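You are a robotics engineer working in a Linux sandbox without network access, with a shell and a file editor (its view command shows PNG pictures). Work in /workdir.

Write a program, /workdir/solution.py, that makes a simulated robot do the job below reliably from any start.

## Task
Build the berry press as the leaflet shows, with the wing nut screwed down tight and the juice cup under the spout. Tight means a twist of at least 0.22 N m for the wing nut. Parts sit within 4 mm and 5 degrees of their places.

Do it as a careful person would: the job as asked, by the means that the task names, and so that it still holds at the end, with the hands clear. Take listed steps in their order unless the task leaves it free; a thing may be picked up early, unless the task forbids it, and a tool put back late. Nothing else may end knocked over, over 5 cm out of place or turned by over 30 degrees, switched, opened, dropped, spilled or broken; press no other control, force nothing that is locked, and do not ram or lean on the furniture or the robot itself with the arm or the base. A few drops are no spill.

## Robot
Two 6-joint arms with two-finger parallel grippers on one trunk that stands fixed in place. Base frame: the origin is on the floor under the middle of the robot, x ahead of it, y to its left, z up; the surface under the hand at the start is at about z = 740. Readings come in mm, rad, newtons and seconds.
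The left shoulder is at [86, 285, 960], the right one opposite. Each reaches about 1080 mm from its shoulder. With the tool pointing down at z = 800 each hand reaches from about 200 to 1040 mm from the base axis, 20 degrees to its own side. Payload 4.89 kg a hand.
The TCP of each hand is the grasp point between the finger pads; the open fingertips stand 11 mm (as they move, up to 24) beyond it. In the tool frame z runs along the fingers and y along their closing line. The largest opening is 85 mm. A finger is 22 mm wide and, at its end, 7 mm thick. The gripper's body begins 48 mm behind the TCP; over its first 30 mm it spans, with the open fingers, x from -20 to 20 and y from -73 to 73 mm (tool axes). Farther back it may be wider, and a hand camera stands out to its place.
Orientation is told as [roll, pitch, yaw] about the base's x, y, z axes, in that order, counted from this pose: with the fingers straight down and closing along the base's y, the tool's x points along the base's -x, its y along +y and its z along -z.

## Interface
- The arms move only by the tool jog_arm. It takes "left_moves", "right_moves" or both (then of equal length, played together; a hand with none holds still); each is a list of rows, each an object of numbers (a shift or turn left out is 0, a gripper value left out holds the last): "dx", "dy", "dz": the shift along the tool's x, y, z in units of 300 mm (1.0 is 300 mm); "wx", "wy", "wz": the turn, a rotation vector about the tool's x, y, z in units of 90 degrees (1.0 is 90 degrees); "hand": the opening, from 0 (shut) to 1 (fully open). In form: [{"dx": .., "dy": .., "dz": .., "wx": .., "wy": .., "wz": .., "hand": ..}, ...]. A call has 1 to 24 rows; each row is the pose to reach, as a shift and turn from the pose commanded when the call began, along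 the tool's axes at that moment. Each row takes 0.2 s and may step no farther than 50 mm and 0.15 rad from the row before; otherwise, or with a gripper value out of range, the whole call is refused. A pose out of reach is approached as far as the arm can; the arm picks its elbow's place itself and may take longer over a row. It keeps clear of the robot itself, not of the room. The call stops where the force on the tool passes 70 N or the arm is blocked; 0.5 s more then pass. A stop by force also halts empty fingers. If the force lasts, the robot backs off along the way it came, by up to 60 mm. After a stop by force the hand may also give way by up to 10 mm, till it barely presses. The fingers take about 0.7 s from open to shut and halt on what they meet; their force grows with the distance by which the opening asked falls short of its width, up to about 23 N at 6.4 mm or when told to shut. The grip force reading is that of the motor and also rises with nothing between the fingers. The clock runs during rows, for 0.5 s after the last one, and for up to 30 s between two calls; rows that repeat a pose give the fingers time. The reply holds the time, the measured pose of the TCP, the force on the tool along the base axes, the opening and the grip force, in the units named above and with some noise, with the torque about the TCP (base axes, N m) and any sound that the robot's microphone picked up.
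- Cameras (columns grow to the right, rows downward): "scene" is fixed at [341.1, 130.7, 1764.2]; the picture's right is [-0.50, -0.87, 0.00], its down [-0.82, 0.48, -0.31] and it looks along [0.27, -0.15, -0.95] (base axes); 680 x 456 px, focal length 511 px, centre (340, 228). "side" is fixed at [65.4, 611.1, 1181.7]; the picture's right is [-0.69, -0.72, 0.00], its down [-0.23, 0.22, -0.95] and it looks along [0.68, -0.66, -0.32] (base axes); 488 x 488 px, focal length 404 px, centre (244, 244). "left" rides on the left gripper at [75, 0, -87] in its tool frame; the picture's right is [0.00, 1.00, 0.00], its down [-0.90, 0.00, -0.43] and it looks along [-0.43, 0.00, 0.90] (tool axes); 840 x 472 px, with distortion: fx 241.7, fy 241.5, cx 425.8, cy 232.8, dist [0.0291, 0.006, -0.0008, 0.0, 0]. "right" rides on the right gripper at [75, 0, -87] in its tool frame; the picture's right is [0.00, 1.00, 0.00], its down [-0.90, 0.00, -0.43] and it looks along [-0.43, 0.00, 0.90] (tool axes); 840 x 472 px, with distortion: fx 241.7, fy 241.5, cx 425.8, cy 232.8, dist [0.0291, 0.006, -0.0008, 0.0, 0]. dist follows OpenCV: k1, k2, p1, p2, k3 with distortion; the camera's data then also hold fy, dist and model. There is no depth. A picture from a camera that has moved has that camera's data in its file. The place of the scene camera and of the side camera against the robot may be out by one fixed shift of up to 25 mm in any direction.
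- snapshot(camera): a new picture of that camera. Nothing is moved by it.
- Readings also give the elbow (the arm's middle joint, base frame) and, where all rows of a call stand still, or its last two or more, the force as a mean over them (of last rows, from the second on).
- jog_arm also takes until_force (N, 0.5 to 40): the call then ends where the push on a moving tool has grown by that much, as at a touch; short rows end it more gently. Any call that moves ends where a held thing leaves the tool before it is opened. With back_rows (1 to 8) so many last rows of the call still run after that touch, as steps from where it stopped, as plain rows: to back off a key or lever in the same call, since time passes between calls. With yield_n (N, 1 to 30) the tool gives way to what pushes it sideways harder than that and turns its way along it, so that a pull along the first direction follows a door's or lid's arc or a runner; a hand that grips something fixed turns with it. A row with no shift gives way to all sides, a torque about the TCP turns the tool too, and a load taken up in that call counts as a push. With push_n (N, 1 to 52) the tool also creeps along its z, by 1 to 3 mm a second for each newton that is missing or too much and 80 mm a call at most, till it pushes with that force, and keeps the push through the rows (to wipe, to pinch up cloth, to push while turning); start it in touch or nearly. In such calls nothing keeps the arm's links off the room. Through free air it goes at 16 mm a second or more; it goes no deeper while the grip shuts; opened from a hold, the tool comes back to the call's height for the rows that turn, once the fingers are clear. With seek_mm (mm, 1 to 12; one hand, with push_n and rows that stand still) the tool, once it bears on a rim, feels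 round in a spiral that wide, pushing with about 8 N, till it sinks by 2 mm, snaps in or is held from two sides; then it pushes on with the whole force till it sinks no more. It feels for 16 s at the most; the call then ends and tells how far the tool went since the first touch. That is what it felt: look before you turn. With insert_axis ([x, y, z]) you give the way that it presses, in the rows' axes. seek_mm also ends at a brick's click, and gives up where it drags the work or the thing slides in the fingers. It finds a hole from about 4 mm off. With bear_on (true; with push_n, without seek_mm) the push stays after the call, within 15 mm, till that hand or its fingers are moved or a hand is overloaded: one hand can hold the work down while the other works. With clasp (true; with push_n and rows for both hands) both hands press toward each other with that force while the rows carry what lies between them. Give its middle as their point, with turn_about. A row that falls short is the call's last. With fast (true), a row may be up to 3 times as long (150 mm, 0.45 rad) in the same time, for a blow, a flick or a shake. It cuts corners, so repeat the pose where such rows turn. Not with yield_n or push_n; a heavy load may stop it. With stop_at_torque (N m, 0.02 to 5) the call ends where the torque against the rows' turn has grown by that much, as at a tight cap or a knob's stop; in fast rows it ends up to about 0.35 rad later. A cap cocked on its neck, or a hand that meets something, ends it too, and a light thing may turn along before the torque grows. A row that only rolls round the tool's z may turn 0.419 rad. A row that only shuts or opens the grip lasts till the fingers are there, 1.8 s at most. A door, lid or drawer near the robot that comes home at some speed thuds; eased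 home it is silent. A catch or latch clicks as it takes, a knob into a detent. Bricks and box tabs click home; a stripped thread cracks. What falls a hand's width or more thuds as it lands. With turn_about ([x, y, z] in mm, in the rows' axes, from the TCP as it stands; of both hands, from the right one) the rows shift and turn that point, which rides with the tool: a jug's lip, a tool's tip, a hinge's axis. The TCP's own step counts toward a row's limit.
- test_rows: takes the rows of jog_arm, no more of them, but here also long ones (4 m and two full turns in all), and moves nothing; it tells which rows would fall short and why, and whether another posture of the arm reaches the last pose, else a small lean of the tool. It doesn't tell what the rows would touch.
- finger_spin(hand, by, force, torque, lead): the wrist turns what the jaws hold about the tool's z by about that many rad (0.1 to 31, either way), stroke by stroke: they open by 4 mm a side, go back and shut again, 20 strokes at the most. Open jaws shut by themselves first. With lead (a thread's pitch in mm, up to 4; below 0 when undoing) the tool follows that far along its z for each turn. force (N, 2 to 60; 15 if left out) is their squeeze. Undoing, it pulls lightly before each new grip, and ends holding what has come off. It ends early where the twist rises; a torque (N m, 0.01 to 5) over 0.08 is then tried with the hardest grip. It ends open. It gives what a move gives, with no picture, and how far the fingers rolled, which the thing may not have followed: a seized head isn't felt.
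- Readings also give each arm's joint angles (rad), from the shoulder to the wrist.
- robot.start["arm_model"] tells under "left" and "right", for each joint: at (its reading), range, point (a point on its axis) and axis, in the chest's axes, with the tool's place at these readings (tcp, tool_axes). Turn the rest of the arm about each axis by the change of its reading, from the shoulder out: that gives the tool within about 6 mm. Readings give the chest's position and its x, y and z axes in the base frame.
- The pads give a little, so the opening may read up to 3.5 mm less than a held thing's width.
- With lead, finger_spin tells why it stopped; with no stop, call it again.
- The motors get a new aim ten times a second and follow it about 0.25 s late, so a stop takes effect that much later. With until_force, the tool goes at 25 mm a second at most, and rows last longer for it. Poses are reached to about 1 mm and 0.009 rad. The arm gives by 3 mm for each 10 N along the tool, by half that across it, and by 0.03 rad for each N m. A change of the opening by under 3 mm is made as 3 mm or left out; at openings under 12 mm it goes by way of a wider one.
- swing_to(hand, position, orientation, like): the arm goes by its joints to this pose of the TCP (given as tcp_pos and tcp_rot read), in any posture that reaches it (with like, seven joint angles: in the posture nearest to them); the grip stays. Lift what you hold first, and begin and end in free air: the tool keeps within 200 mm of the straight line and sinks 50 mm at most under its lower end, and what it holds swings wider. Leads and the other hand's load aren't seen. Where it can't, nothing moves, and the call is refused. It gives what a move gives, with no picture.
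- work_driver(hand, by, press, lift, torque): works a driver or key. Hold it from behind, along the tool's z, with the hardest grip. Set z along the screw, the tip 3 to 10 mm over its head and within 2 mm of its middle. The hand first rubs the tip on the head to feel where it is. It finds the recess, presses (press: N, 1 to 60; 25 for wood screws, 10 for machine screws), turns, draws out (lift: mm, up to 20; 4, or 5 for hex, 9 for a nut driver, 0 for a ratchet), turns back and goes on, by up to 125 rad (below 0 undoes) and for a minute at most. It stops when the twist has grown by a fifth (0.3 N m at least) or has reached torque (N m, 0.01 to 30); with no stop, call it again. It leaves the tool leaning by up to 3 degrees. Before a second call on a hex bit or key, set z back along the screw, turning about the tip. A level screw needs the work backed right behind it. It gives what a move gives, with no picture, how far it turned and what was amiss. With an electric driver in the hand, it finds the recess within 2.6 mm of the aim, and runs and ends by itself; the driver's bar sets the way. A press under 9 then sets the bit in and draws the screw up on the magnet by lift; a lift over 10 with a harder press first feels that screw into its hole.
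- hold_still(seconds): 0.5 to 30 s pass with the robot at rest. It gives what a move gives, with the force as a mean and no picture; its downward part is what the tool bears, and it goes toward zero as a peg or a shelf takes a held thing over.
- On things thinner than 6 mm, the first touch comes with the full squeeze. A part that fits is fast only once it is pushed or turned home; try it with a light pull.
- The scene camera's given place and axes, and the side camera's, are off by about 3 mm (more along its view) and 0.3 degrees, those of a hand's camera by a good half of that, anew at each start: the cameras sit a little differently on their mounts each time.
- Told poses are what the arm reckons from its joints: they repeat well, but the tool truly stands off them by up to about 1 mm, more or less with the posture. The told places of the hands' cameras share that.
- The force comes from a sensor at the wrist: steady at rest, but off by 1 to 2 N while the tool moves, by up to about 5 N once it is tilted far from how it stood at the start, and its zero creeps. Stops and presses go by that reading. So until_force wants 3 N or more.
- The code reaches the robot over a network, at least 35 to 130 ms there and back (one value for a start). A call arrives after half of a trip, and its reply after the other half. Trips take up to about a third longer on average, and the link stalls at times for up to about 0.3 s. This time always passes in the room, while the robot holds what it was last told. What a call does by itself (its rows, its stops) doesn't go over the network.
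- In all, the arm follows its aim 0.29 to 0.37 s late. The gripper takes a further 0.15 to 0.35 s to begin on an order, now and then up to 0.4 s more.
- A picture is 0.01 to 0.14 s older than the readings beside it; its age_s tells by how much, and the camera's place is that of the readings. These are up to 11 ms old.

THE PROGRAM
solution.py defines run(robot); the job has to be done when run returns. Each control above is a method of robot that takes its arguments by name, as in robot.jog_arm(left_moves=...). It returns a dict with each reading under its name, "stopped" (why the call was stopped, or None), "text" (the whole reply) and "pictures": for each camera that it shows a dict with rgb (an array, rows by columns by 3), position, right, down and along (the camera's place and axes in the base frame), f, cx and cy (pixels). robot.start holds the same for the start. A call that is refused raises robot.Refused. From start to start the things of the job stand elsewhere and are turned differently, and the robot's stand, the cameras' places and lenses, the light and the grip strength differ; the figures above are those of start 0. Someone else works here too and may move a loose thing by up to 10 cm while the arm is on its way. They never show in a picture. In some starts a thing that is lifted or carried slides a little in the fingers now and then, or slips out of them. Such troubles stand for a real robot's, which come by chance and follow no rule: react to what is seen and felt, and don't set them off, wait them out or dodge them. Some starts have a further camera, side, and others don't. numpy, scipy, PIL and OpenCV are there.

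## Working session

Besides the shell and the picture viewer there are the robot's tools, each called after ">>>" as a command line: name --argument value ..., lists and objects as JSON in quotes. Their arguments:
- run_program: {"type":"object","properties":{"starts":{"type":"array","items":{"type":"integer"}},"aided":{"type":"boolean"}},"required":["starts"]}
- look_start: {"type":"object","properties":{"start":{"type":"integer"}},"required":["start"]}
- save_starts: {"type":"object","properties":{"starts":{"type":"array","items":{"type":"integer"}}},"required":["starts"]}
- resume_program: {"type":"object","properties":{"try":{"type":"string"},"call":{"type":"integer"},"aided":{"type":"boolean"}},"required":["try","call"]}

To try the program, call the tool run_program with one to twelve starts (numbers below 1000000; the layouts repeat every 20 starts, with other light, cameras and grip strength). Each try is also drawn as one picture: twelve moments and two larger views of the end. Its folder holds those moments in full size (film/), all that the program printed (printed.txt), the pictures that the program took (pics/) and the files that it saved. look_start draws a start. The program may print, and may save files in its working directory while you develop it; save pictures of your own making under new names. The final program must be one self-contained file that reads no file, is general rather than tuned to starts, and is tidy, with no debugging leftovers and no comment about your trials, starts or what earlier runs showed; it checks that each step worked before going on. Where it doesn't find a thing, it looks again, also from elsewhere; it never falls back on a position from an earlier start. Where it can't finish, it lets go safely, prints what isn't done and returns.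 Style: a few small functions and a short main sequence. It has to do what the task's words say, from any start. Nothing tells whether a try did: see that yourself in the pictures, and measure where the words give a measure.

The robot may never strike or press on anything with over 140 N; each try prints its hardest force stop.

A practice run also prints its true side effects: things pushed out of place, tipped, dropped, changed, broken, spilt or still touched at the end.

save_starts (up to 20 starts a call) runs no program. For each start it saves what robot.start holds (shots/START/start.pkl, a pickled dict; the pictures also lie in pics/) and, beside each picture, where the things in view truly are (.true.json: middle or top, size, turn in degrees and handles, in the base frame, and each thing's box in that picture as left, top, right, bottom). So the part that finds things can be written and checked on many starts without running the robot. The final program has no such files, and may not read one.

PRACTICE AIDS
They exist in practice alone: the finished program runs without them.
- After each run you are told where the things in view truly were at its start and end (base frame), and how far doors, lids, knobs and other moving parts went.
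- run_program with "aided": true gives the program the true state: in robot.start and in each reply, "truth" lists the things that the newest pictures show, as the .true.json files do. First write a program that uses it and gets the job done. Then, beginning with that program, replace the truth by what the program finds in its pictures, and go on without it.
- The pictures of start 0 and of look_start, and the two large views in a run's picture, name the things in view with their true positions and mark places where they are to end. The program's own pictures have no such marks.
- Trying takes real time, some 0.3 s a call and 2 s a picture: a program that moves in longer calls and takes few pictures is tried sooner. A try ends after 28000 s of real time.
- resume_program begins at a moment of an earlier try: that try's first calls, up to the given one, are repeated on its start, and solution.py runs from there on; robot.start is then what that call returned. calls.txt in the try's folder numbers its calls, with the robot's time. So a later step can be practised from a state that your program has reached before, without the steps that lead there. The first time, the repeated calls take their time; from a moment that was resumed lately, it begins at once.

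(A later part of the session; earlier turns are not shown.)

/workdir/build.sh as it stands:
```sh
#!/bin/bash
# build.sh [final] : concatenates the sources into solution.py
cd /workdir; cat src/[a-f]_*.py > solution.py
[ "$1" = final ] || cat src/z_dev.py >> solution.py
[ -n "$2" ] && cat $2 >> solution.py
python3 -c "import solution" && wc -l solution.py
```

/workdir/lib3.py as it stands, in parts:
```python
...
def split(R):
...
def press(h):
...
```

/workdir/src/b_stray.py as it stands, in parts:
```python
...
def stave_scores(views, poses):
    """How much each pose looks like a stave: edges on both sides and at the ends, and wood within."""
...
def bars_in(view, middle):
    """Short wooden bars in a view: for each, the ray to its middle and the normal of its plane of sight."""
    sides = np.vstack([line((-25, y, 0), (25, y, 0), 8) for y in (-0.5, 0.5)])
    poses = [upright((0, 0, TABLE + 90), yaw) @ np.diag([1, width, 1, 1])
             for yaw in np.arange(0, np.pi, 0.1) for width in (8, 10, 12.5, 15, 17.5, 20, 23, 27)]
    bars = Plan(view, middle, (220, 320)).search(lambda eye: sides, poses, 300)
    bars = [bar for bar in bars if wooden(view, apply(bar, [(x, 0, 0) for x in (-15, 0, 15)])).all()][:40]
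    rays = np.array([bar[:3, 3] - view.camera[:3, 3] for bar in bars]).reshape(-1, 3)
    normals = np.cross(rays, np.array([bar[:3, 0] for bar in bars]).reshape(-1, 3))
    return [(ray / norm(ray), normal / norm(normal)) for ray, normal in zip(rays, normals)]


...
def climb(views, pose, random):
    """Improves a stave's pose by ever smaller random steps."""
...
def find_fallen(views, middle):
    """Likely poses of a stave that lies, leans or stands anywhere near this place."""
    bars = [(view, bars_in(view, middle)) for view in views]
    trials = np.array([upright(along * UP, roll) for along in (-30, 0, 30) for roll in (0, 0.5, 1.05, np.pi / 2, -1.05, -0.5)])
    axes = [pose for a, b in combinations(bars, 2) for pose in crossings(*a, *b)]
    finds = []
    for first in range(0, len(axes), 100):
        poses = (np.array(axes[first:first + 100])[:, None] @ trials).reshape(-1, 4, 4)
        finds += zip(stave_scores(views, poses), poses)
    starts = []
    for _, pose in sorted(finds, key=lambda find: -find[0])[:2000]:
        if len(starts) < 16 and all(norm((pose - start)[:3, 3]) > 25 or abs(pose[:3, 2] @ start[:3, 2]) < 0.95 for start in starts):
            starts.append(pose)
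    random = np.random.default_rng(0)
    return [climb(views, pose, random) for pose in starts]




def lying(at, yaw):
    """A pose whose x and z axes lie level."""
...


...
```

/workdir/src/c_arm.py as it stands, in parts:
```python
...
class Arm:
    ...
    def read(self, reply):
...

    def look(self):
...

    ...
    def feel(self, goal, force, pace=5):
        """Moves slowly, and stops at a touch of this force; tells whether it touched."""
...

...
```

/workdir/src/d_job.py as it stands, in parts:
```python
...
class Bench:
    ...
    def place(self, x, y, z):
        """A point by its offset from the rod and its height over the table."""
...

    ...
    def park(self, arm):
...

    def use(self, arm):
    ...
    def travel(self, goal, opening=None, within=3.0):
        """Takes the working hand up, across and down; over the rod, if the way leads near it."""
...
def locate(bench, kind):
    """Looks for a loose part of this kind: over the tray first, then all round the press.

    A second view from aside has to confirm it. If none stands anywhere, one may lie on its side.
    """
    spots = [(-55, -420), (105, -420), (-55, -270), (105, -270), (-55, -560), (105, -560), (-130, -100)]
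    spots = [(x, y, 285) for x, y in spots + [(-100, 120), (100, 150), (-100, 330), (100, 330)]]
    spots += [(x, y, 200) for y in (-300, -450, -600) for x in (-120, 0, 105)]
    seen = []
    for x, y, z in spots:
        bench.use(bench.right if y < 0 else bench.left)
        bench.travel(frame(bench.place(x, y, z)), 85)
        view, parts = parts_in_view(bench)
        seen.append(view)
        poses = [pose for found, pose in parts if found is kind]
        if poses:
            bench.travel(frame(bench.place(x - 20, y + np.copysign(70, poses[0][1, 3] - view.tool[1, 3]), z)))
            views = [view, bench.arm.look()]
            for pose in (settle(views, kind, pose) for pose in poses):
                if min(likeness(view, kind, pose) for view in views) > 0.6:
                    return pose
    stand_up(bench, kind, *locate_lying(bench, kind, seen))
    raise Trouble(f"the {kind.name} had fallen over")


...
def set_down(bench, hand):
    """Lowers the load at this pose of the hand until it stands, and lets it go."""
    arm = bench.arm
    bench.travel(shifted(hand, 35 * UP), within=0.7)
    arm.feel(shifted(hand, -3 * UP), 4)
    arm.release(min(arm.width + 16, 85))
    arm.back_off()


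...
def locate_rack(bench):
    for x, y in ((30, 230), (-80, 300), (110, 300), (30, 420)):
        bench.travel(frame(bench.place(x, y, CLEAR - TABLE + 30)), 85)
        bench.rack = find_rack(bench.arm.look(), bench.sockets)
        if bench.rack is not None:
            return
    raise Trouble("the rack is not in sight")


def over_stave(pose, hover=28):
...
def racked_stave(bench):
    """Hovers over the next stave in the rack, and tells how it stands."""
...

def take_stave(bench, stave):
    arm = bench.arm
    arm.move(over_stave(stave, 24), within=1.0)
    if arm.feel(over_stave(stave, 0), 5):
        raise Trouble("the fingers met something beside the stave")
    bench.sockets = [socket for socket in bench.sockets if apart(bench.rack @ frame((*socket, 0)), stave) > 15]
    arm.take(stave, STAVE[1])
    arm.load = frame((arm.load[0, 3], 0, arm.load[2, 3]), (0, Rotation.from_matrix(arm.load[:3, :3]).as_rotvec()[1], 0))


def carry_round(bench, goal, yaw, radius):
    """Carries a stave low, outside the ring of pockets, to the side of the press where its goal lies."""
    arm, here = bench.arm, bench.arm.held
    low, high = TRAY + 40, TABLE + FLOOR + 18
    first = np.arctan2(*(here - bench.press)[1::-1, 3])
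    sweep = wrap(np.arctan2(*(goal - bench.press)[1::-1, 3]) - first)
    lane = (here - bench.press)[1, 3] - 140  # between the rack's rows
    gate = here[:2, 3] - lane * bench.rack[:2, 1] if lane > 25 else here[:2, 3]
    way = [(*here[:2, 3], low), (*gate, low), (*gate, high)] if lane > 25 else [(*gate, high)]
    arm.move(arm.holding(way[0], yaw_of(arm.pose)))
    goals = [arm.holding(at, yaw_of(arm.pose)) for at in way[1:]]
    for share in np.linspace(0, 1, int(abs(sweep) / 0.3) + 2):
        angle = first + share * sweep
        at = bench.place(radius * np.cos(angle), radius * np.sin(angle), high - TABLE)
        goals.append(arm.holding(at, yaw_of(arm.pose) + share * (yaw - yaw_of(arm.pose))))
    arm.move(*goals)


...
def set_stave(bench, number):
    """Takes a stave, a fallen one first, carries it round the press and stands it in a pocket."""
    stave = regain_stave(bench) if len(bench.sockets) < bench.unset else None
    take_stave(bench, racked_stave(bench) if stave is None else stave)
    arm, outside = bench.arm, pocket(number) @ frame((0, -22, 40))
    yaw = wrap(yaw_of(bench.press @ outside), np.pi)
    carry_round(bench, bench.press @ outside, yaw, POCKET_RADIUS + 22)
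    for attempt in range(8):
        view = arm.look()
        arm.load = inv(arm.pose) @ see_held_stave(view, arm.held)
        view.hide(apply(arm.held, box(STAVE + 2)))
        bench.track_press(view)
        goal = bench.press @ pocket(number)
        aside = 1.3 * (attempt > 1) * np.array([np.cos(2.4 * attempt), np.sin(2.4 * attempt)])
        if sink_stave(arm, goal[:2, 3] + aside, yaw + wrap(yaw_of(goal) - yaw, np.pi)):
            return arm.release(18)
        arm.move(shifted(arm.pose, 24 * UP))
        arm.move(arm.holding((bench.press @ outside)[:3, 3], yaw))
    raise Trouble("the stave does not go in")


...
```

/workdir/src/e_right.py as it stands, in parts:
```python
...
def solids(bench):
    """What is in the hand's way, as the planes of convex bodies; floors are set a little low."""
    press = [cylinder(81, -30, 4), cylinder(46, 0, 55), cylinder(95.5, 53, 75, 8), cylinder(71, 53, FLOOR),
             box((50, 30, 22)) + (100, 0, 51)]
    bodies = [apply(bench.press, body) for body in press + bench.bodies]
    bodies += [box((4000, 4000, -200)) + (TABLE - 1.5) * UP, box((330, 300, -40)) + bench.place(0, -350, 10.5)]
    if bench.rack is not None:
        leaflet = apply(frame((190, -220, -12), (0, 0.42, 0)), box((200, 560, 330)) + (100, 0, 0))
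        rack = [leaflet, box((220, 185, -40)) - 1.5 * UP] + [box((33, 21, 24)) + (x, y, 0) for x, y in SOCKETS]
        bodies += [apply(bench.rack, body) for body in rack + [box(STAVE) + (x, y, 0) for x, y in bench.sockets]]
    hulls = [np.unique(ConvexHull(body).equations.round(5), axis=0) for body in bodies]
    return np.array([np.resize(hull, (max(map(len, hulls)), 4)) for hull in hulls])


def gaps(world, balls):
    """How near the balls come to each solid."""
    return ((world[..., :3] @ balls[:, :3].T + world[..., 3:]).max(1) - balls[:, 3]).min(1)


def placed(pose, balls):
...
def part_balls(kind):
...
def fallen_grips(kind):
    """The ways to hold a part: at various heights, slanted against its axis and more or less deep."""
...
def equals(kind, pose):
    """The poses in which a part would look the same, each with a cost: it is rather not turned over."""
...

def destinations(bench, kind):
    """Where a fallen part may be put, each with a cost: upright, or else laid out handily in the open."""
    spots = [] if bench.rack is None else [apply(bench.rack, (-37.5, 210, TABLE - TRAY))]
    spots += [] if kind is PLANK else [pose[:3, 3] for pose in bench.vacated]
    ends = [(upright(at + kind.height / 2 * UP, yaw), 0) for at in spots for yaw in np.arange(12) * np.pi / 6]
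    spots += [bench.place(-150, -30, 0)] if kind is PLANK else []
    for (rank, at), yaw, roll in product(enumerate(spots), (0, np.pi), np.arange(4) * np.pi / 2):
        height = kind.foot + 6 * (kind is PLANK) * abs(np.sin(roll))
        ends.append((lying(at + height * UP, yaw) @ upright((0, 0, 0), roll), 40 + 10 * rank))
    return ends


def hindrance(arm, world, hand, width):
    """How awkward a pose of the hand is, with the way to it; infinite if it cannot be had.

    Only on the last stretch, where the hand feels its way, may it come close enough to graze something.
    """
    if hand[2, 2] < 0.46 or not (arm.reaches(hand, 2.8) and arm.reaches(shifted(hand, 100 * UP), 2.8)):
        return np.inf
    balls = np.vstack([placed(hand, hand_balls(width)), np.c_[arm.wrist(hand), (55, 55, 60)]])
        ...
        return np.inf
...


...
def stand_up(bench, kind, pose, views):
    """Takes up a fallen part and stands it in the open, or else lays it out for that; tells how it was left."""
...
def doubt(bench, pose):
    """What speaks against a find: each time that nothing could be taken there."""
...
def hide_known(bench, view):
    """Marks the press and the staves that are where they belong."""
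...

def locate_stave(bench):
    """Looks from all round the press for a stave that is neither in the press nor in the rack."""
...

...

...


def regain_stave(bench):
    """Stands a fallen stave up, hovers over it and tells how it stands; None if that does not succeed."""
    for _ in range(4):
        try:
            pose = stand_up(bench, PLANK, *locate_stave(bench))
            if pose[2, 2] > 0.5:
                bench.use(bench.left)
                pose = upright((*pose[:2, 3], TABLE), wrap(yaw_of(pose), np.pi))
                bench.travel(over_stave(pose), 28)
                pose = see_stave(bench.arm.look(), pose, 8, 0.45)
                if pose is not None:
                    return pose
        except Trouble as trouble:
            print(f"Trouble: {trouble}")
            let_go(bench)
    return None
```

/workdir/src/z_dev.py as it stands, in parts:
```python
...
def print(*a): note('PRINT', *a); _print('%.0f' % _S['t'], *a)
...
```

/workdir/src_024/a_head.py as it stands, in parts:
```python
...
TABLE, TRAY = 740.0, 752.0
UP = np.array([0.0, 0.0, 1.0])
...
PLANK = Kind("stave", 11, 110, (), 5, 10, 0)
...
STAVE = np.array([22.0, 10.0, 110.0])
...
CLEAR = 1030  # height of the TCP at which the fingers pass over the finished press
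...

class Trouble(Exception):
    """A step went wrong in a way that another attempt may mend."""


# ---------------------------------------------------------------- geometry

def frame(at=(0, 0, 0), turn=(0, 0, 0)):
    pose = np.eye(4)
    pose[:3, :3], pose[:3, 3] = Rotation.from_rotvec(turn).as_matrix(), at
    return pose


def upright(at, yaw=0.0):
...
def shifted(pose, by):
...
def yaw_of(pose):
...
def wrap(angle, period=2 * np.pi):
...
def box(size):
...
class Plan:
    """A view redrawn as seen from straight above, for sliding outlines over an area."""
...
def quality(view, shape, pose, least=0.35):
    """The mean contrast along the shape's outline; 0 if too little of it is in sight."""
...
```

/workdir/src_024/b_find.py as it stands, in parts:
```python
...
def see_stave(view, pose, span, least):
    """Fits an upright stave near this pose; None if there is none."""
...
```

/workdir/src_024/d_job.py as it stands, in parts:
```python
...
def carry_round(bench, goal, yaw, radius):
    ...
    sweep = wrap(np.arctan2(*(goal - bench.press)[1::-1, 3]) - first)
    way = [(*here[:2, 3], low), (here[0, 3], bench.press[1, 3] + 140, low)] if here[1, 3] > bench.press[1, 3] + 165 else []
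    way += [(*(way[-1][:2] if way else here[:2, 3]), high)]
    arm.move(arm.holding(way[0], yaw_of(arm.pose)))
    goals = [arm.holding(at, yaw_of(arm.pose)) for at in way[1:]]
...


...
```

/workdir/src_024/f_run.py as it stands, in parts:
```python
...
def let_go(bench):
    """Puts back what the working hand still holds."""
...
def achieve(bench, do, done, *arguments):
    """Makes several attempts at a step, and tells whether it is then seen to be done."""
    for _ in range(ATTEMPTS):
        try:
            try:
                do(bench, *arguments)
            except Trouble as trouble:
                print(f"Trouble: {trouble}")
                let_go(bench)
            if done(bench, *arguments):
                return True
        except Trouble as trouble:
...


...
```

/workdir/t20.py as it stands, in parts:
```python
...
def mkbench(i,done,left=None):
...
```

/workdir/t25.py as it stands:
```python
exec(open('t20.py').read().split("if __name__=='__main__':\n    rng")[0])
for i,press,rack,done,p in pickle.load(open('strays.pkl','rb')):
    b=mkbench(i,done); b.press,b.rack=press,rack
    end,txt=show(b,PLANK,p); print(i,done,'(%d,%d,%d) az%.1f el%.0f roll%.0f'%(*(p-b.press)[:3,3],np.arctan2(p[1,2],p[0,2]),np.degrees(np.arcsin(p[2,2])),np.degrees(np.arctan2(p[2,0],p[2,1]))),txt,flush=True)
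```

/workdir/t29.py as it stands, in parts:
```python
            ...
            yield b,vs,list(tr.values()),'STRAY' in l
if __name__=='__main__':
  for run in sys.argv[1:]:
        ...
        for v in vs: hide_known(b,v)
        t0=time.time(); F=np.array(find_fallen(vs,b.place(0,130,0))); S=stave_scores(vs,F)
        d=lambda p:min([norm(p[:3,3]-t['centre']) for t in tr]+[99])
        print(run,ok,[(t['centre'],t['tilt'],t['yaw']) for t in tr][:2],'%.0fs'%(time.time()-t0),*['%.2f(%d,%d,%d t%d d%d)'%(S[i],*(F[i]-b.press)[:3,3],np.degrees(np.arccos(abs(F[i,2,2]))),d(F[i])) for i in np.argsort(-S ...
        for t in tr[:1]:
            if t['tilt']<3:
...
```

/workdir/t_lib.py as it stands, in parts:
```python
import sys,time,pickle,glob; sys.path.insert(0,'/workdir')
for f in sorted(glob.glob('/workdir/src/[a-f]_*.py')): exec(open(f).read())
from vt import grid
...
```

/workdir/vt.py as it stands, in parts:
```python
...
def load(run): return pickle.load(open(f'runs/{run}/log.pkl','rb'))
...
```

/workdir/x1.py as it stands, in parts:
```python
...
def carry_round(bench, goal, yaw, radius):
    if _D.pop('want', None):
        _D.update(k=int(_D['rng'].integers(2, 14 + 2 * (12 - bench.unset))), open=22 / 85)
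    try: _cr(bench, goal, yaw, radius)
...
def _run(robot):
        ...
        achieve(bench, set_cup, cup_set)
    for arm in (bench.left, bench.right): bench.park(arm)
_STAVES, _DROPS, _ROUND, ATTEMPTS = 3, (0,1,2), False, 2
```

```bash
cd /workdir; cat > ed.py <<'E'
def sub(f,a,b):
    f='/workdir/'+f; s=open(f).read(); assert s.count(a)==1,(f,a,s.count(a)); open(f,'w').write(s.replace(a,b))
def between(f,a,b,new):
    f='/workdir/'+f; s=open(f).read(); i=s.index(a); j=s.index(b,i) if b else len(s); open(f,'w').write(s[:i]+new+s[j:])
A,B,S,C,D,E,F,Z=['src/'+n+'.py' for n in 'a_head b_find b_stray c_arm d_job e_right f_run z_dev'.split()]
E
python3 - <<'E'
from ed import *
between(E,'def destinations','def hindrance','''def destinations(bench, kind):
    """Where a fallen part may be put, each with a cost: upright, or else laid out handily in the open."""
    stands = [bench.place(-90, -120, 0)] + [pose[:3, 3] for pose in bench.vacated if kind is not PLANK]
    ends = [(upright(at + kind.height / 2 * UP, yaw), 0) for at in stands for yaw in np.arange(12) * np.pi / 6]
    beds = [bench.place(-140, -55, 0)] if kind is PLANK else stands
    for at, yaw, roll in product(beds, (0, np.pi), np.arange(4) * np.pi / 2):
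        height = kind.foot + 6 * (kind is PLANK) * abs(np.sin(roll))
        ends.append((lying(at + height * UP, yaw) @ upright((0, 0, 0), roll), 40))
    return ends


''')
sub(E,'''        rack = [leaflet, box((220, 185, -40)) - 1.5 * UP] +''','''        wall = box((2000, 400, 1000)) + (0, 500, -20)
        rack = [leaflet, wall, box((220, 185, -40)) - 1.5 * UP] +''')
between(E,'def locate_stave','def regain_stave','''def stave_merit(bench, world, views, pose):
    """How well the views show a stave at this pose, its upper end above all, and how well it could rest there."""
    tops = [quality(view, stave_shape, pose @ frame(-STAVE[2] / 2 * UP)) for view in views]
    top = max(np.sum(tops) / (np.count_nonzero(tops) + 1) - 0.4, 0)
    gap = gaps(world, placed(pose, part_balls(PLANK))).min()
    unlikely = np.clip(-0.03 * (gap + 2), 0, 0.12) + 0.02 * max(gap - 8, 0) + 0.3 * (pose[1, 3] < bench.press[1, 3] - 185)
    return stave_scores(views, pose[None])[0] + top - unlikely - doubt(bench, pose)


def locate_stave(bench):
    """Looks from all round the press for a stave that is neither in the press nor in the rack."""
    bench.use(bench.left)
    locate_rack(bench)
    views, jitter = [], 20 * np.sin(2.4 * len(bench.misses))
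    for x, y, yaw in ((70, 290, 0), (-60, 270, 0), (-40, 130, 0), (-75, 0, 0), (-60, -130, 0), (75, -150, 0),
                      (110, -150, -1.5), (130, 20, -1.5), (120, 180, -1.5), (0, 85, -1.5)):
        bench.travel(upright(bench.place(x, y + jitter, CLEAR - TABLE), yaw), 85)
        views.append(bench.arm.look())
        hide_known(bench, views[-1])
    world, poses = solids(bench), find_fallen(views, bench.place(0, 110, 0))
    merits = [stave_merit(bench, world, views, pose) for pose in poses]
    if max(merits, default=0) < 0.42:
        raise Trouble("the fallen stave is not in sight")
    return poses[np.argmax(merits)], views


''')
between(E,'def regain_stave',None,'''def regain_stave(bench):
    """Stands a fallen stave up, hovers over it and tells how it stands."""
    for _ in range(2):
        pose = stand_up(bench, PLANK, *locate_stave(bench))
        if pose[2, 2] > 0.5:
            bench.use(bench.left)
            pose = upright((*pose[:2, 3], TABLE), wrap(yaw_of(pose), np.pi))
            bench.travel(over_stave(pose), 28)
            pose = see_stave(bench.arm.look(), pose, 8, 0.45)
            if pose is not None:
                return pose
    raise Trouble("the fallen stave does not stay upright")


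''')
sub(S,"Plan(view, middle, (220, 320))","Plan(view, middle, (230, 290))")
sub(S,'''    return [climb(views, pose, random) for pose in starts]



''','''    poses = [climb(views, pose, random) for pose in starts]
    return [pose @ frame(turn=(np.pi * (pose[2, 2] < 0), 0, 0)) for pose in poses]

''')
sub(D,'''    stave = regain_stave(bench) if len(bench.sockets) < bench.unset else None
    take_stave(bench, racked_stave(bench) if stave is None else stave)
''','''    take_stave(bench, next_stave(bench))
''')
sub(D,'''def take_stave(bench, stave):''','''def next_stave(bench):
    """Hovers over the stave to take: a fallen one, if it can be stood up again, or else one in the rack."""
    for _ in range(3 * (len(bench.sockets) < bench.unset)):
        stave = attempt(regain_stave, bench)
        if stave is not None:
            return stave
        let_go(bench)
    return racked_stave(bench)


def take_stave(bench, stave):''')
sub(D,"Takes a stave, a fallen one first, carries","Takes a stave, carries")
sub(D,"for attempt in range(8):","for trial in range(8):")
sub(D,"1.3 * (attempt > 1) * np.array([np.cos(2.4 * attempt), np.sin(2.4 * attempt)])","1.3 * (trial > 1) * np.array([np.cos(2.4 * trial), np.sin(2.4 * trial)])")
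sub(D,"((30, 230), (-80, 300), (110, 300), (30, 420))","((30, 230), (-80, 290), (110, 290), (0, 150))")
sub(D,"(-100, 330), (100, 330)","(-100, 300), (100, 300)")
sub(D,'''    arm.feel(shifted(hand, -3 * UP), 4)
''','''    for depth in range(2, 21, 3):
        if arm.feel(shifted(hand, -depth * UP), 3.5, 4):
            break
''')
sub(D,'''    lane = (here - bench.press)[1, 3] - 140  # between the rack's rows
    gate = here[:2, 3] - lane * bench.rack[:2, 1] if lane > 25 else here[:2, 3]
    way = [(*here[:2, 3], low), (*gate, low), (*gate, high)] if lane > 25 else [(*gate, high)]
''','''    way = [(*here[:2, 3], low), (here[0, 3], bench.press[1, 3] + 140, low)] if here[1, 3] > bench.press[1, 3] + 165 else []
    way += [(*(way[-1][:2] if way else here[:2, 3]), high)]
''')
sub(A,'''class Trouble(Exception):
    """A step went wrong in a way that another attempt may mend."""
''','''class Trouble(Exception):
    """A step went wrong in a way that another attempt may mend."""


def attempt(step, *arguments):
    """The step's result; None, with a word on why, if it runs into trouble."""
    try:
        return step(*arguments)
    except Trouble as trouble:
        print(f"Trouble: {trouble}")
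        return None
''')
between(F,'    for _ in range(ATTEMPTS)','def run','''    for _ in range(ATTEMPTS):
        attempt(do, bench, *arguments)
        attempt(let_go, bench)
        if attempt(done, bench, *arguments):
            return True
    return False


''')
sub(F,"        bench.park(arm)","        attempt(bench.park, arm)")
sub('t29.py',"S=stave_scores(vs,F)","w=solids(b); S=np.array([stave_merit(b,w,vs,p) for p in F])")
sub('t29.py',"b.place(0,130,0)","b.place(0,110,0)")
sub('t29.py',"for t in tr[:1]:","for t in tr[:0]:")
E
./build.sh; (python3 t29.py 025_start1 025_start2 025_start3 025_start12 > o1.txt 2>&1 &  python3 t29.py 025_start4 025_start5 025_start7 025_start8 025_start0 > o2.txt 2>&1; wait); cat o1.txt o2.txt
```

```text
1669 solution.py
025_start1 False [([736.0, 444.0, 820.0], 26, -90.0)] 22s 0.48(-95,307,10 t89 d99) 0.41(-115,181,81 t26 d1) 0.34(-115,182,84 t27 d4) 0.18(-63,266,23 t76 d99)
025_start2 True [([745.0, 174.0, 856.0], 20, -70.0)] 23s 0.65(-21,62,116 t20 d1) 0.49(-20,56,129 t22 d14) 0.31(-90,263,13 t86 d99) 0.30(24,185,65 t13 d99)
025_start2 False [([777.0, 273.0, 807.0], 0, -90.0)] 22s 0.59(7,158,66 t1 d0) 0.54(7,158,67 t1 d0) 0.24(-93,263,21 t77 d99) 0.22(39,274,75 t57 d99)
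025_start3 False [([537.0, 272.0, 807.0], 0, -90.0)] 24s 0.64(-85,146,65 t1 d2) 0.63(-85,146,65 t1 d2) 0.62(-84,144,65 t1 d2) 0.27(-44,190,42 t86 d64)
025_start12 True [([739.0, 194.0, 745.0], 90, -37.0)] 21s 0.88(-113,87,4 t89 d1) 0.88(-113,87,5 t88 d1) 0.88(-113,87,4 t89 d1) 0.26(-91,197,7 t89 d99)
025_start12 True [([859.0, 186.0, 857.0], 0, -94.0)] 21s 0.59(7,79,119 t0 d3) 0.55(8,79,120 t0 d3) 0.52(7,79,121 t0 d4) 0.30(-198,272,12 t89 d99)
025_start12 True [([937.0, 184.0, 745.0], 90, -159.0)] 20s 0.91(85,77,5 t87 d1) 0.80(85,77,9 t83 d5) 0.34(-198,326,10 t88 d99) 0.32(-198,228,11 t89 d99)
025_start4 True [([717.0, 191.0, 795.0], 0, -90.0)] 22s 1.03(-51,97,54 t0 d0) 1.03(-51,97,54 t0 d0) 0.31(-279,218,7 t88 d99) 0.30(-104,283,14 t84 d99)
025_start4 False [([761.0, 272.0, 807.0], 0, -90.0)] 22s 0.68(-4,177,66 t0 d1) 0.34(-278,216,4 t89 d99) 0.28(-203,239,54 t7 d99) 0.22(-106,209,14 t87 d99)
025_start5 True [([559.0, 223.0, 765.0], 68, -88.0)] 23s 0.90(-35,132,25 t67 d1) 0.90(-35,132,25 t67 d1) 0.34(-75,272,19 t87 d99) 0.26(-185,293,56 t9 d99)
025_start5 False [([630.0, 162.0, 857.0], 0, -110.0)] 24s 0.70(33,70,115 t0 d2) 0.68(33,70,116 t0 d1) 0.31(-77,272,15 t88 d99) 0.28(-5,183,42 t89 d99)
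025_start7 False [([697.0, 271.0, 807.0], 0, -90.0)] 21s 0.60(-76,160,66 t1 d1) 0.58(-75,160,66 t0 d1) 0.31(-99,265,14 t86 d99) 0.28(-230,153,55 t11 d99)
025_start8 True [([680.0, 248.0, 797.0], 132, 176.0)] 25s 0.71(-26,133,56 t46 d1) 0.23(61,311,8 t88 d99) 0.22(-92,263,26 t71 d99) 0.20(-211,149,56 t15 d99)
025_start8 True [([813.0, 187.0, 751.0], 90, -110.0)] 24s 0.88(104,72,9 t89 d2) 0.27(-93,261,13 t86 d99) 0.24(-90,188,8 t88 d99) 0.22(-254,208,11 t81 d99)
025_start0 True [([564.0, 333.0, 752.0], 97, 180.0)] 22s 0.92(-165,207,12 t82 d1) 0.92(-165,207,12 t82 d1) 0.92(-165,207,12 t82 d1) 0.28(-215,212,55 t11 d67)
```

```bash
cd /workdir; python3 - <<'E'
from ed import *
sub(E,'''def gaps(world, balls):
    """How near the balls come to each solid."""
    return ((world[..., :3] @ balls[:, :3].T + world[..., 3:]).max(1) - balls[:, 3]).min(1)
''','''def gaps(world, balls, among=1):
    """How near each solid comes to the balls; with among=0, each ball to the solids."""
    return ((world[..., :3] @ balls[:, :3].T + world[..., 3:]).max(1) - balls[:, 3]).min(among)
''')
sub(E,'''    gap = gaps(world, placed(pose, part_balls(PLANK))).min()
    unlikely = np.clip(-0.03 * (gap + 2), 0, 0.12) + 0.02 * max(gap - 8, 0) + 0.3 * (pose[1, 3] < bench.press[1, 3] - 185)
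    return stave_scores(views, pose[None])[0] + top - unlikely - doubt(bench, pose)
''','''    air = gaps(world, placed(pose, part_balls(PLANK)), 0)
    sunk, afloat, on_tray = np.clip(-air - 1, 0, 7).mean(), max(air.min() - 8, 0), pose[1, 3] < bench.press[1, 3] - 185
    return stave_scores(views, pose[None])[0] + top - 0.04 * sunk - 0.02 * afloat - 0.3 * on_tray - doubt(bench, pose)
''')
sub('t29.py',"if __name__=='__main__':","""def old():
    from importlib import import_module
    g=dict(globals()); exec(open('t15.py').read().split("if __name__=='__main__':\\n  ims")[0],g)
    for run,vs,press,rack,tr in g['cases']():
        yield run,vs,press,rack,tr
if __name__=='__main__':""")
E
./build.sh; (python3 t29.py 025_start1 025_start2 025_start3 025_start12 > o1.txt 2>&1 &  python3 t29.py 025_start4 025_start5 025_start7 025_start8 025_start0 > o2.txt 2>&1; wait); cat o1.txt o2.txt | cut -c1-170; python3 t25.py
```

```text
1669 solution.py
025_start1 False [([736.0, 444.0, 820.0], 26, -90.0)] 22s 0.47(-115,181,81 t26 d1) 0.43(-115,182,84 t27 d4) 0.42(-95,307,10 t89 d99) 0.22(-63,266,23 t76 d99)
025_start2 True [([745.0, 174.0, 856.0], 20, -70.0)] 23s 0.75(-21,62,116 t20 d1) 0.49(-20,56,129 t22 d14) 0.35(-90,263,13 t86 d99) 0.30(24,185,65 t13 d99)
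025_start2 False [([777.0, 273.0, 807.0], 0, -90.0)] 22s 0.65(7,158,66 t1 d0) 0.60(7,158,67 t1 d0) 0.31(-93,263,21 t77 d99) 0.22(39,274,75 t57 d99)
025_start3 False [([537.0, 272.0, 807.0], 0, -90.0)] 24s 0.69(-85,146,65 t1 d2) 0.68(-85,146,65 t1 d2) 0.67(-84,144,65 t1 d2) 0.27(-44,190,42 t86 d64)
025_start12 True [([739.0, 194.0, 745.0], 90, -37.0)] 21s 0.88(-113,87,4 t89 d1) 0.88(-113,87,5 t88 d1) 0.88(-113,87,4 t89 d1) 0.26(50,239,61 t10 d99)
025_start12 True [([859.0, 186.0, 857.0], 0, -94.0)] 19s 0.69(7,79,119 t0 d3) 0.65(8,79,120 t0 d3) 0.61(7,79,121 t0 d4) 0.30(-198,272,12 t89 d99)
025_start12 True [([937.0, 184.0, 745.0], 90, -159.0)] 21s 0.91(85,77,5 t87 d1) 0.80(85,77,9 t83 d5) 0.34(-198,326,10 t88 d99) 0.32(-198,228,11 t89 d99)
025_start4 True [([717.0, 191.0, 795.0], 0, -90.0)] 22s 1.03(-51,97,54 t0 d0) 1.03(-51,97,54 t0 d0) 0.36(-104,283,14 t84 d99) 0.31(-279,218,7 t88 d99)
025_start4 False [([761.0, 272.0, 807.0], 0, -90.0)] 21s 0.74(-4,177,66 t0 d1) 0.34(-278,216,4 t89 d99) 0.28(-203,239,54 t7 d99) 0.23(-106,209,14 t87 d99)
025_start5 True [([559.0, 223.0, 765.0], 68, -88.0)] 23s 0.90(-35,132,25 t67 d1) 0.90(-35,132,25 t67 d1) 0.34(-75,272,19 t87 d99) 0.26(-185,293,56 t9 d99)
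025_start5 False [([630.0, 162.0, 857.0], 0, -110.0)] 25s 0.78(33,70,115 t0 d2) 0.77(33,70,116 t0 d1) 0.31(-77,272,15 t88 d99) 0.28(-5,183,42 t89 d99)
025_start7 False [([697.0, 271.0, 807.0], 0, -90.0)] 21s 0.65(-76,160,66 t1 d1) 0.63(-75,160,66 t0 d1) 0.34(-99,265,14 t86 d99) 0.28(-230,153,55 t11 d99)
025_start8 True [([680.0, 248.0, 797.0], 132, 176.0)] 23s 0.71(-26,133,56 t46 d1) 0.29(-92,263,26 t71 d99) 0.28(-25,124,51 t33 d9) 0.20(-211,149,56 t15 d99)
025_start8 True [([813.0, 187.0, 751.0], 90, -110.0)] 25s 0.88(104,72,9 t89 d2) 0.31(-93,261,13 t86 d99) 0.22(-254,208,11 t81 d99) 0.18(109,195,20 t86 d99)
025_start0 True [([564.0, 333.0, 752.0], 97, 180.0)] 24s 0.92(-165,207,12 t82 d1) 0.92(-165,207,12 t82 d1) 0.92(-165,207,12 t82 d1) 0.28(-215,212,55 t11 d67)
0 4 (82,56,18) az2.7 el11 roll180 l w22 slant -90 c9 tilt 11 yaw -0.5 -> lay (-140,-55) yaw -1.6 out [17.0, 10.0, 15.0] 1s
0 4 (-113,31,11) az-2.3 el0 roll-89 r w10 slant 60 c2 tilt 30 yaw 0.8 -> UP (-90,-120) yaw -0.5 out [0.0, 0.0, 4.0] 1s
0 4 (-172,23,13) az-0.8 el15 roll-2 l w22 slant -60 c2 tilt 16 yaw -0.8 -> UP (-90,-120) yaw -0.5 out [0.0, 0.0, 4.0] 1s
1 0 (-28,118,55) az2.0 el90 roll162 l w22 slant 0 c0 tilt 0 yaw -1.5 -> UP (-90,-120) yaw -0.5 out [-0.0, 0.0, 30.0] 1s
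12 3 (43,95,54) az2.3 el90 roll109 l w22 slant 6 c0 tilt 6 yaw 1.1 -> UP (-90,-120) yaw -0.5 out [-0.0, 0.0, 30.0] 1s
15 0 (37,154,36) az-2.9 el14 roll0 NONE
15 0 (56,196,75) az-2.5 el69 roll-96 l w22 slant -12 c10 tilt 23 yaw -1.1 -> UP (-90,-120) yaw -0.5 out [-8.0, -6.0, 28.0] 1s
2 0 (-8,59,114) az-0.8 el58 roll-28 l w22 slant -30 c1 tilt 15 yaw -1.2 -> UP (-90,-120) yaw -0.5 out [0.0, 0.0, 4.0] 1s
3 0 (-70,48,86) az-1.9 el1 roll0 l w22 slant -54 c7 tilt 37 yaw 1.2 -> UP (-90,-120) yaw -0.5 out [0.0, 0.0, 4.0] 1s
4 4 (-2,136,62) az-1.6 el27 roll-180 l w22 slant -60 c2 tilt 3 yaw -1.6 -> UP (-90,-120) yaw -0.5 out [0.0, 0.0, 4.0] 1s
4 4 (37,138,23) az1.5 el11 roll89 l w10 slant 90 c9 tilt 11 yaw -1.6 -> lay (-140,-55) yaw -1.6 out [-10.0, 17.0, 15.0] 1s
5 2 (104,137,54) az-0.5 el90 roll-60 l w10 slant 0 c0 tilt 0 yaw 0.0 -> UP (-90,-120) yaw -1.0 out [0.0, -0.0, 30.0] 2s
5 2 (-104,135,11) az-3.1 el0 roll-92 l w10 slant 54 c7 tilt 36 yaw 0.0 -> UP (-90,-120) yaw -1.0 out [0.0, 0.0, 4.0] 2s
6 1 (-18,75,117) az-1.3 el89 roll5 l w22 slant 0 c0 tilt 1 yaw -1.2 -> UP (-90,-120) yaw -0.5 out [0.0, -0.0, 30.0] 2s
6 1 (-109,144,37) az1.6 el28 roll-176 l w22 slant -54 c2 tilt 9 yaw 1.6 -> UP (-90,-120) yaw -0.5 out [0.0, 0.0, 4.0] 1s
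7 4 (15,123,32) az1.8 el26 roll-95 l w10 slant 60 c2 tilt 6 yaw -1.4 -> UP (-90,-120) yaw -2.1 out [10.0, 17.0, 30.0] 1s
7 4 (131,40,9) az-2.4 el4 roll-180 NONE
8 3 (-46,111,12) az1.1 el7 roll0 l w22 slant -66 c17 tilt 17 yaw 1.1 -> lay (-140,-55) yaw -1.6 out [0.0, 20.0, 30.0] 1s
9 2 (100,183,86) az1.3 el62 roll-140 l w22 slant 0 c0 tilt 28 yaw -1.1 -> UP (-90,-120) yaw -0.5 out [3.0, 14.0, 26.0] 1s
9 2 (9,145,54) az-1.8 el24 roll0 l w22 slant -60 c2 tilt 6 yaw -1.8 -> UP (-90,-120) yaw -0.5 out [0.0, 0.0, 4.0] 1s
```

```bash
cd /workdir; cat > t30.py <<'E'
exec(open('t20.py').read().split("if __name__=='__main__':\n    rng")[0])
for i,press,rack,done,p in pickle.load(open('strays.pkl','rb')):
    b=mkbench(i,done); b.press,b.rack=press,rack
    if i!=7 or p[2,3]>760: continue
    w=solids(b)
    S=[(g.cost+e+hindrance(a,w,st@g.pose,g.width),a,g,st) for st,e in equals(PLANK,p) for g in fallen_grips(PLANK) for a in (b.left,b.right)]
    S=sorted([s for s in S if s[0]<np.inf],key=lambda s:s[0]); print(len(S))
    for c,a,g,st in S[:5]:
        print(round(c),a.name,g.width,fp(st@g.pose),[round(hindrance(a,w,e@g.pose,g.width),1) for e,x in destinations(b,PLANK) if x])
E
python3 t30.py
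```

```text
8
14 left 22 [904.9 151.7 765.6 y-2.383 t-0.049,0.051] [inf, inf, inf, inf, inf, inf, inf, inf]
17 left 22 [905.1 151.9 769.6 y-2.383 t-0.049,0.051] [inf, inf, inf, inf, inf, inf, inf, inf]
23 left 22 [904.9 151.7 765.6 y-2.383 t-0.049,0.051] [inf, inf, inf, inf, inf, inf, inf, inf]
26 left 22 [905.1 151.9 769.6 y-2.383 t-0.049,0.051] [inf, inf, inf, inf, inf, inf, inf, inf]
58 left 22 [905.1 151.9 769.6 y0.759 t-0.049,0.051] [inf, inf, inf, inf, inf, inf, inf, inf]
```

```bash
cd /workdir; sed -i 's/bench.place(-140, -55, 0)/bench.place(-135, -100, 0)/' src/e_right.py; sed -i 's/^    end,txt=show(b,PLANK,p); print(i,done,\(.*\)$/    end,txt=show(b,PLANK,p); print(i,done,\1\n    if end is not None and end[2,2]<.5: print("      ",show(b,PLANK,end)[1])/' t25.py; python3 t25.py | grep -A1 -E "lay|NONE"; python3 t_mock.py 0 12 | tail -2; python3 - <<'E'
from ed import *
sub('x_fall.py',"integers(2, 14 + 2 * (12 - bench.unset))","integers(5, 15 + 2 * (12 - bench.unset))")
sub('x_fall.py',"for arm in (bench.left, bench.right): bench.park(arm)","for arm in (bench.left, bench.right): attempt(bench.park, arm)")
E
cp x_fall.py x1.py; echo "_STAVES, _DROPS, _ROUND, ATTEMPTS = 5, (0,2,3,4), False, 2" >> x1.py; ./build.sh dev x1.py
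```

```text
0 4 (82,56,18) az2.7 el11 roll180 l w22 slant -90 c9 tilt 11 yaw -0.5 -> lay (-135,-100) yaw -1.6 out [17.0, 10.0, 15.0] 1s
       l w22 slant -60 c15 tilt 30 yaw -1.6 -> UP (-90,-120) yaw -0.5 out [0.0, 0.0, 4.0] 3s
--
15 0 (37,154,36) az-2.9 el14 roll0 NONE
15 0 (56,196,75) az-2.5 el69 roll-96 l w22 slant -12 c10 tilt 23 yaw -1.1 -> UP (-90,-120) yaw -0.5 out [-8.0, -6.0, 28.0] 1s
--
4 4 (37,138,23) az1.5 el11 roll89 l w10 slant 90 c9 tilt 11 yaw -1.6 -> lay (-135,-100) yaw 1.6 out [-10.0, 17.0, 15.0] 1s
       l w10 slant -54 c7 tilt 36 yaw -1.6 -> UP (-90,-120) yaw -0.5 out [0.0, 0.0, 4.0] 2s
--
7 4 (131,40,9) az-2.4 el4 roll-180 l w22 slant -90 c9 tilt 4 yaw -2.4 -> lay (-135,-100) yaw -1.6 out [10.0, 17.0, 15.0] 1s
       l w22 slant -60 c15 tilt 30 yaw -1.6 -> UP (-90,-120) yaw -0.5 out [0.0, 0.0, 4.0] 2s
8 3 (-46,111,12) az1.1 el7 roll0 l w22 slant -66 c17 tilt 17 yaw 1.1 -> lay (-135,-100) yaw -1.6 out [0.0, 20.0, 30.0] 1s
       l w22 slant -60 c15 tilt 30 yaw -1.6 -> UP (-90,-120) yaw -0.5 out [0.0, 0.0, 4.0] 2s
The press is built.
12 sim 846 calls 383 pics 107 cpu 2.8 (np.float64(12.8), "stack['washer', 202]")
1726 solution.py
```

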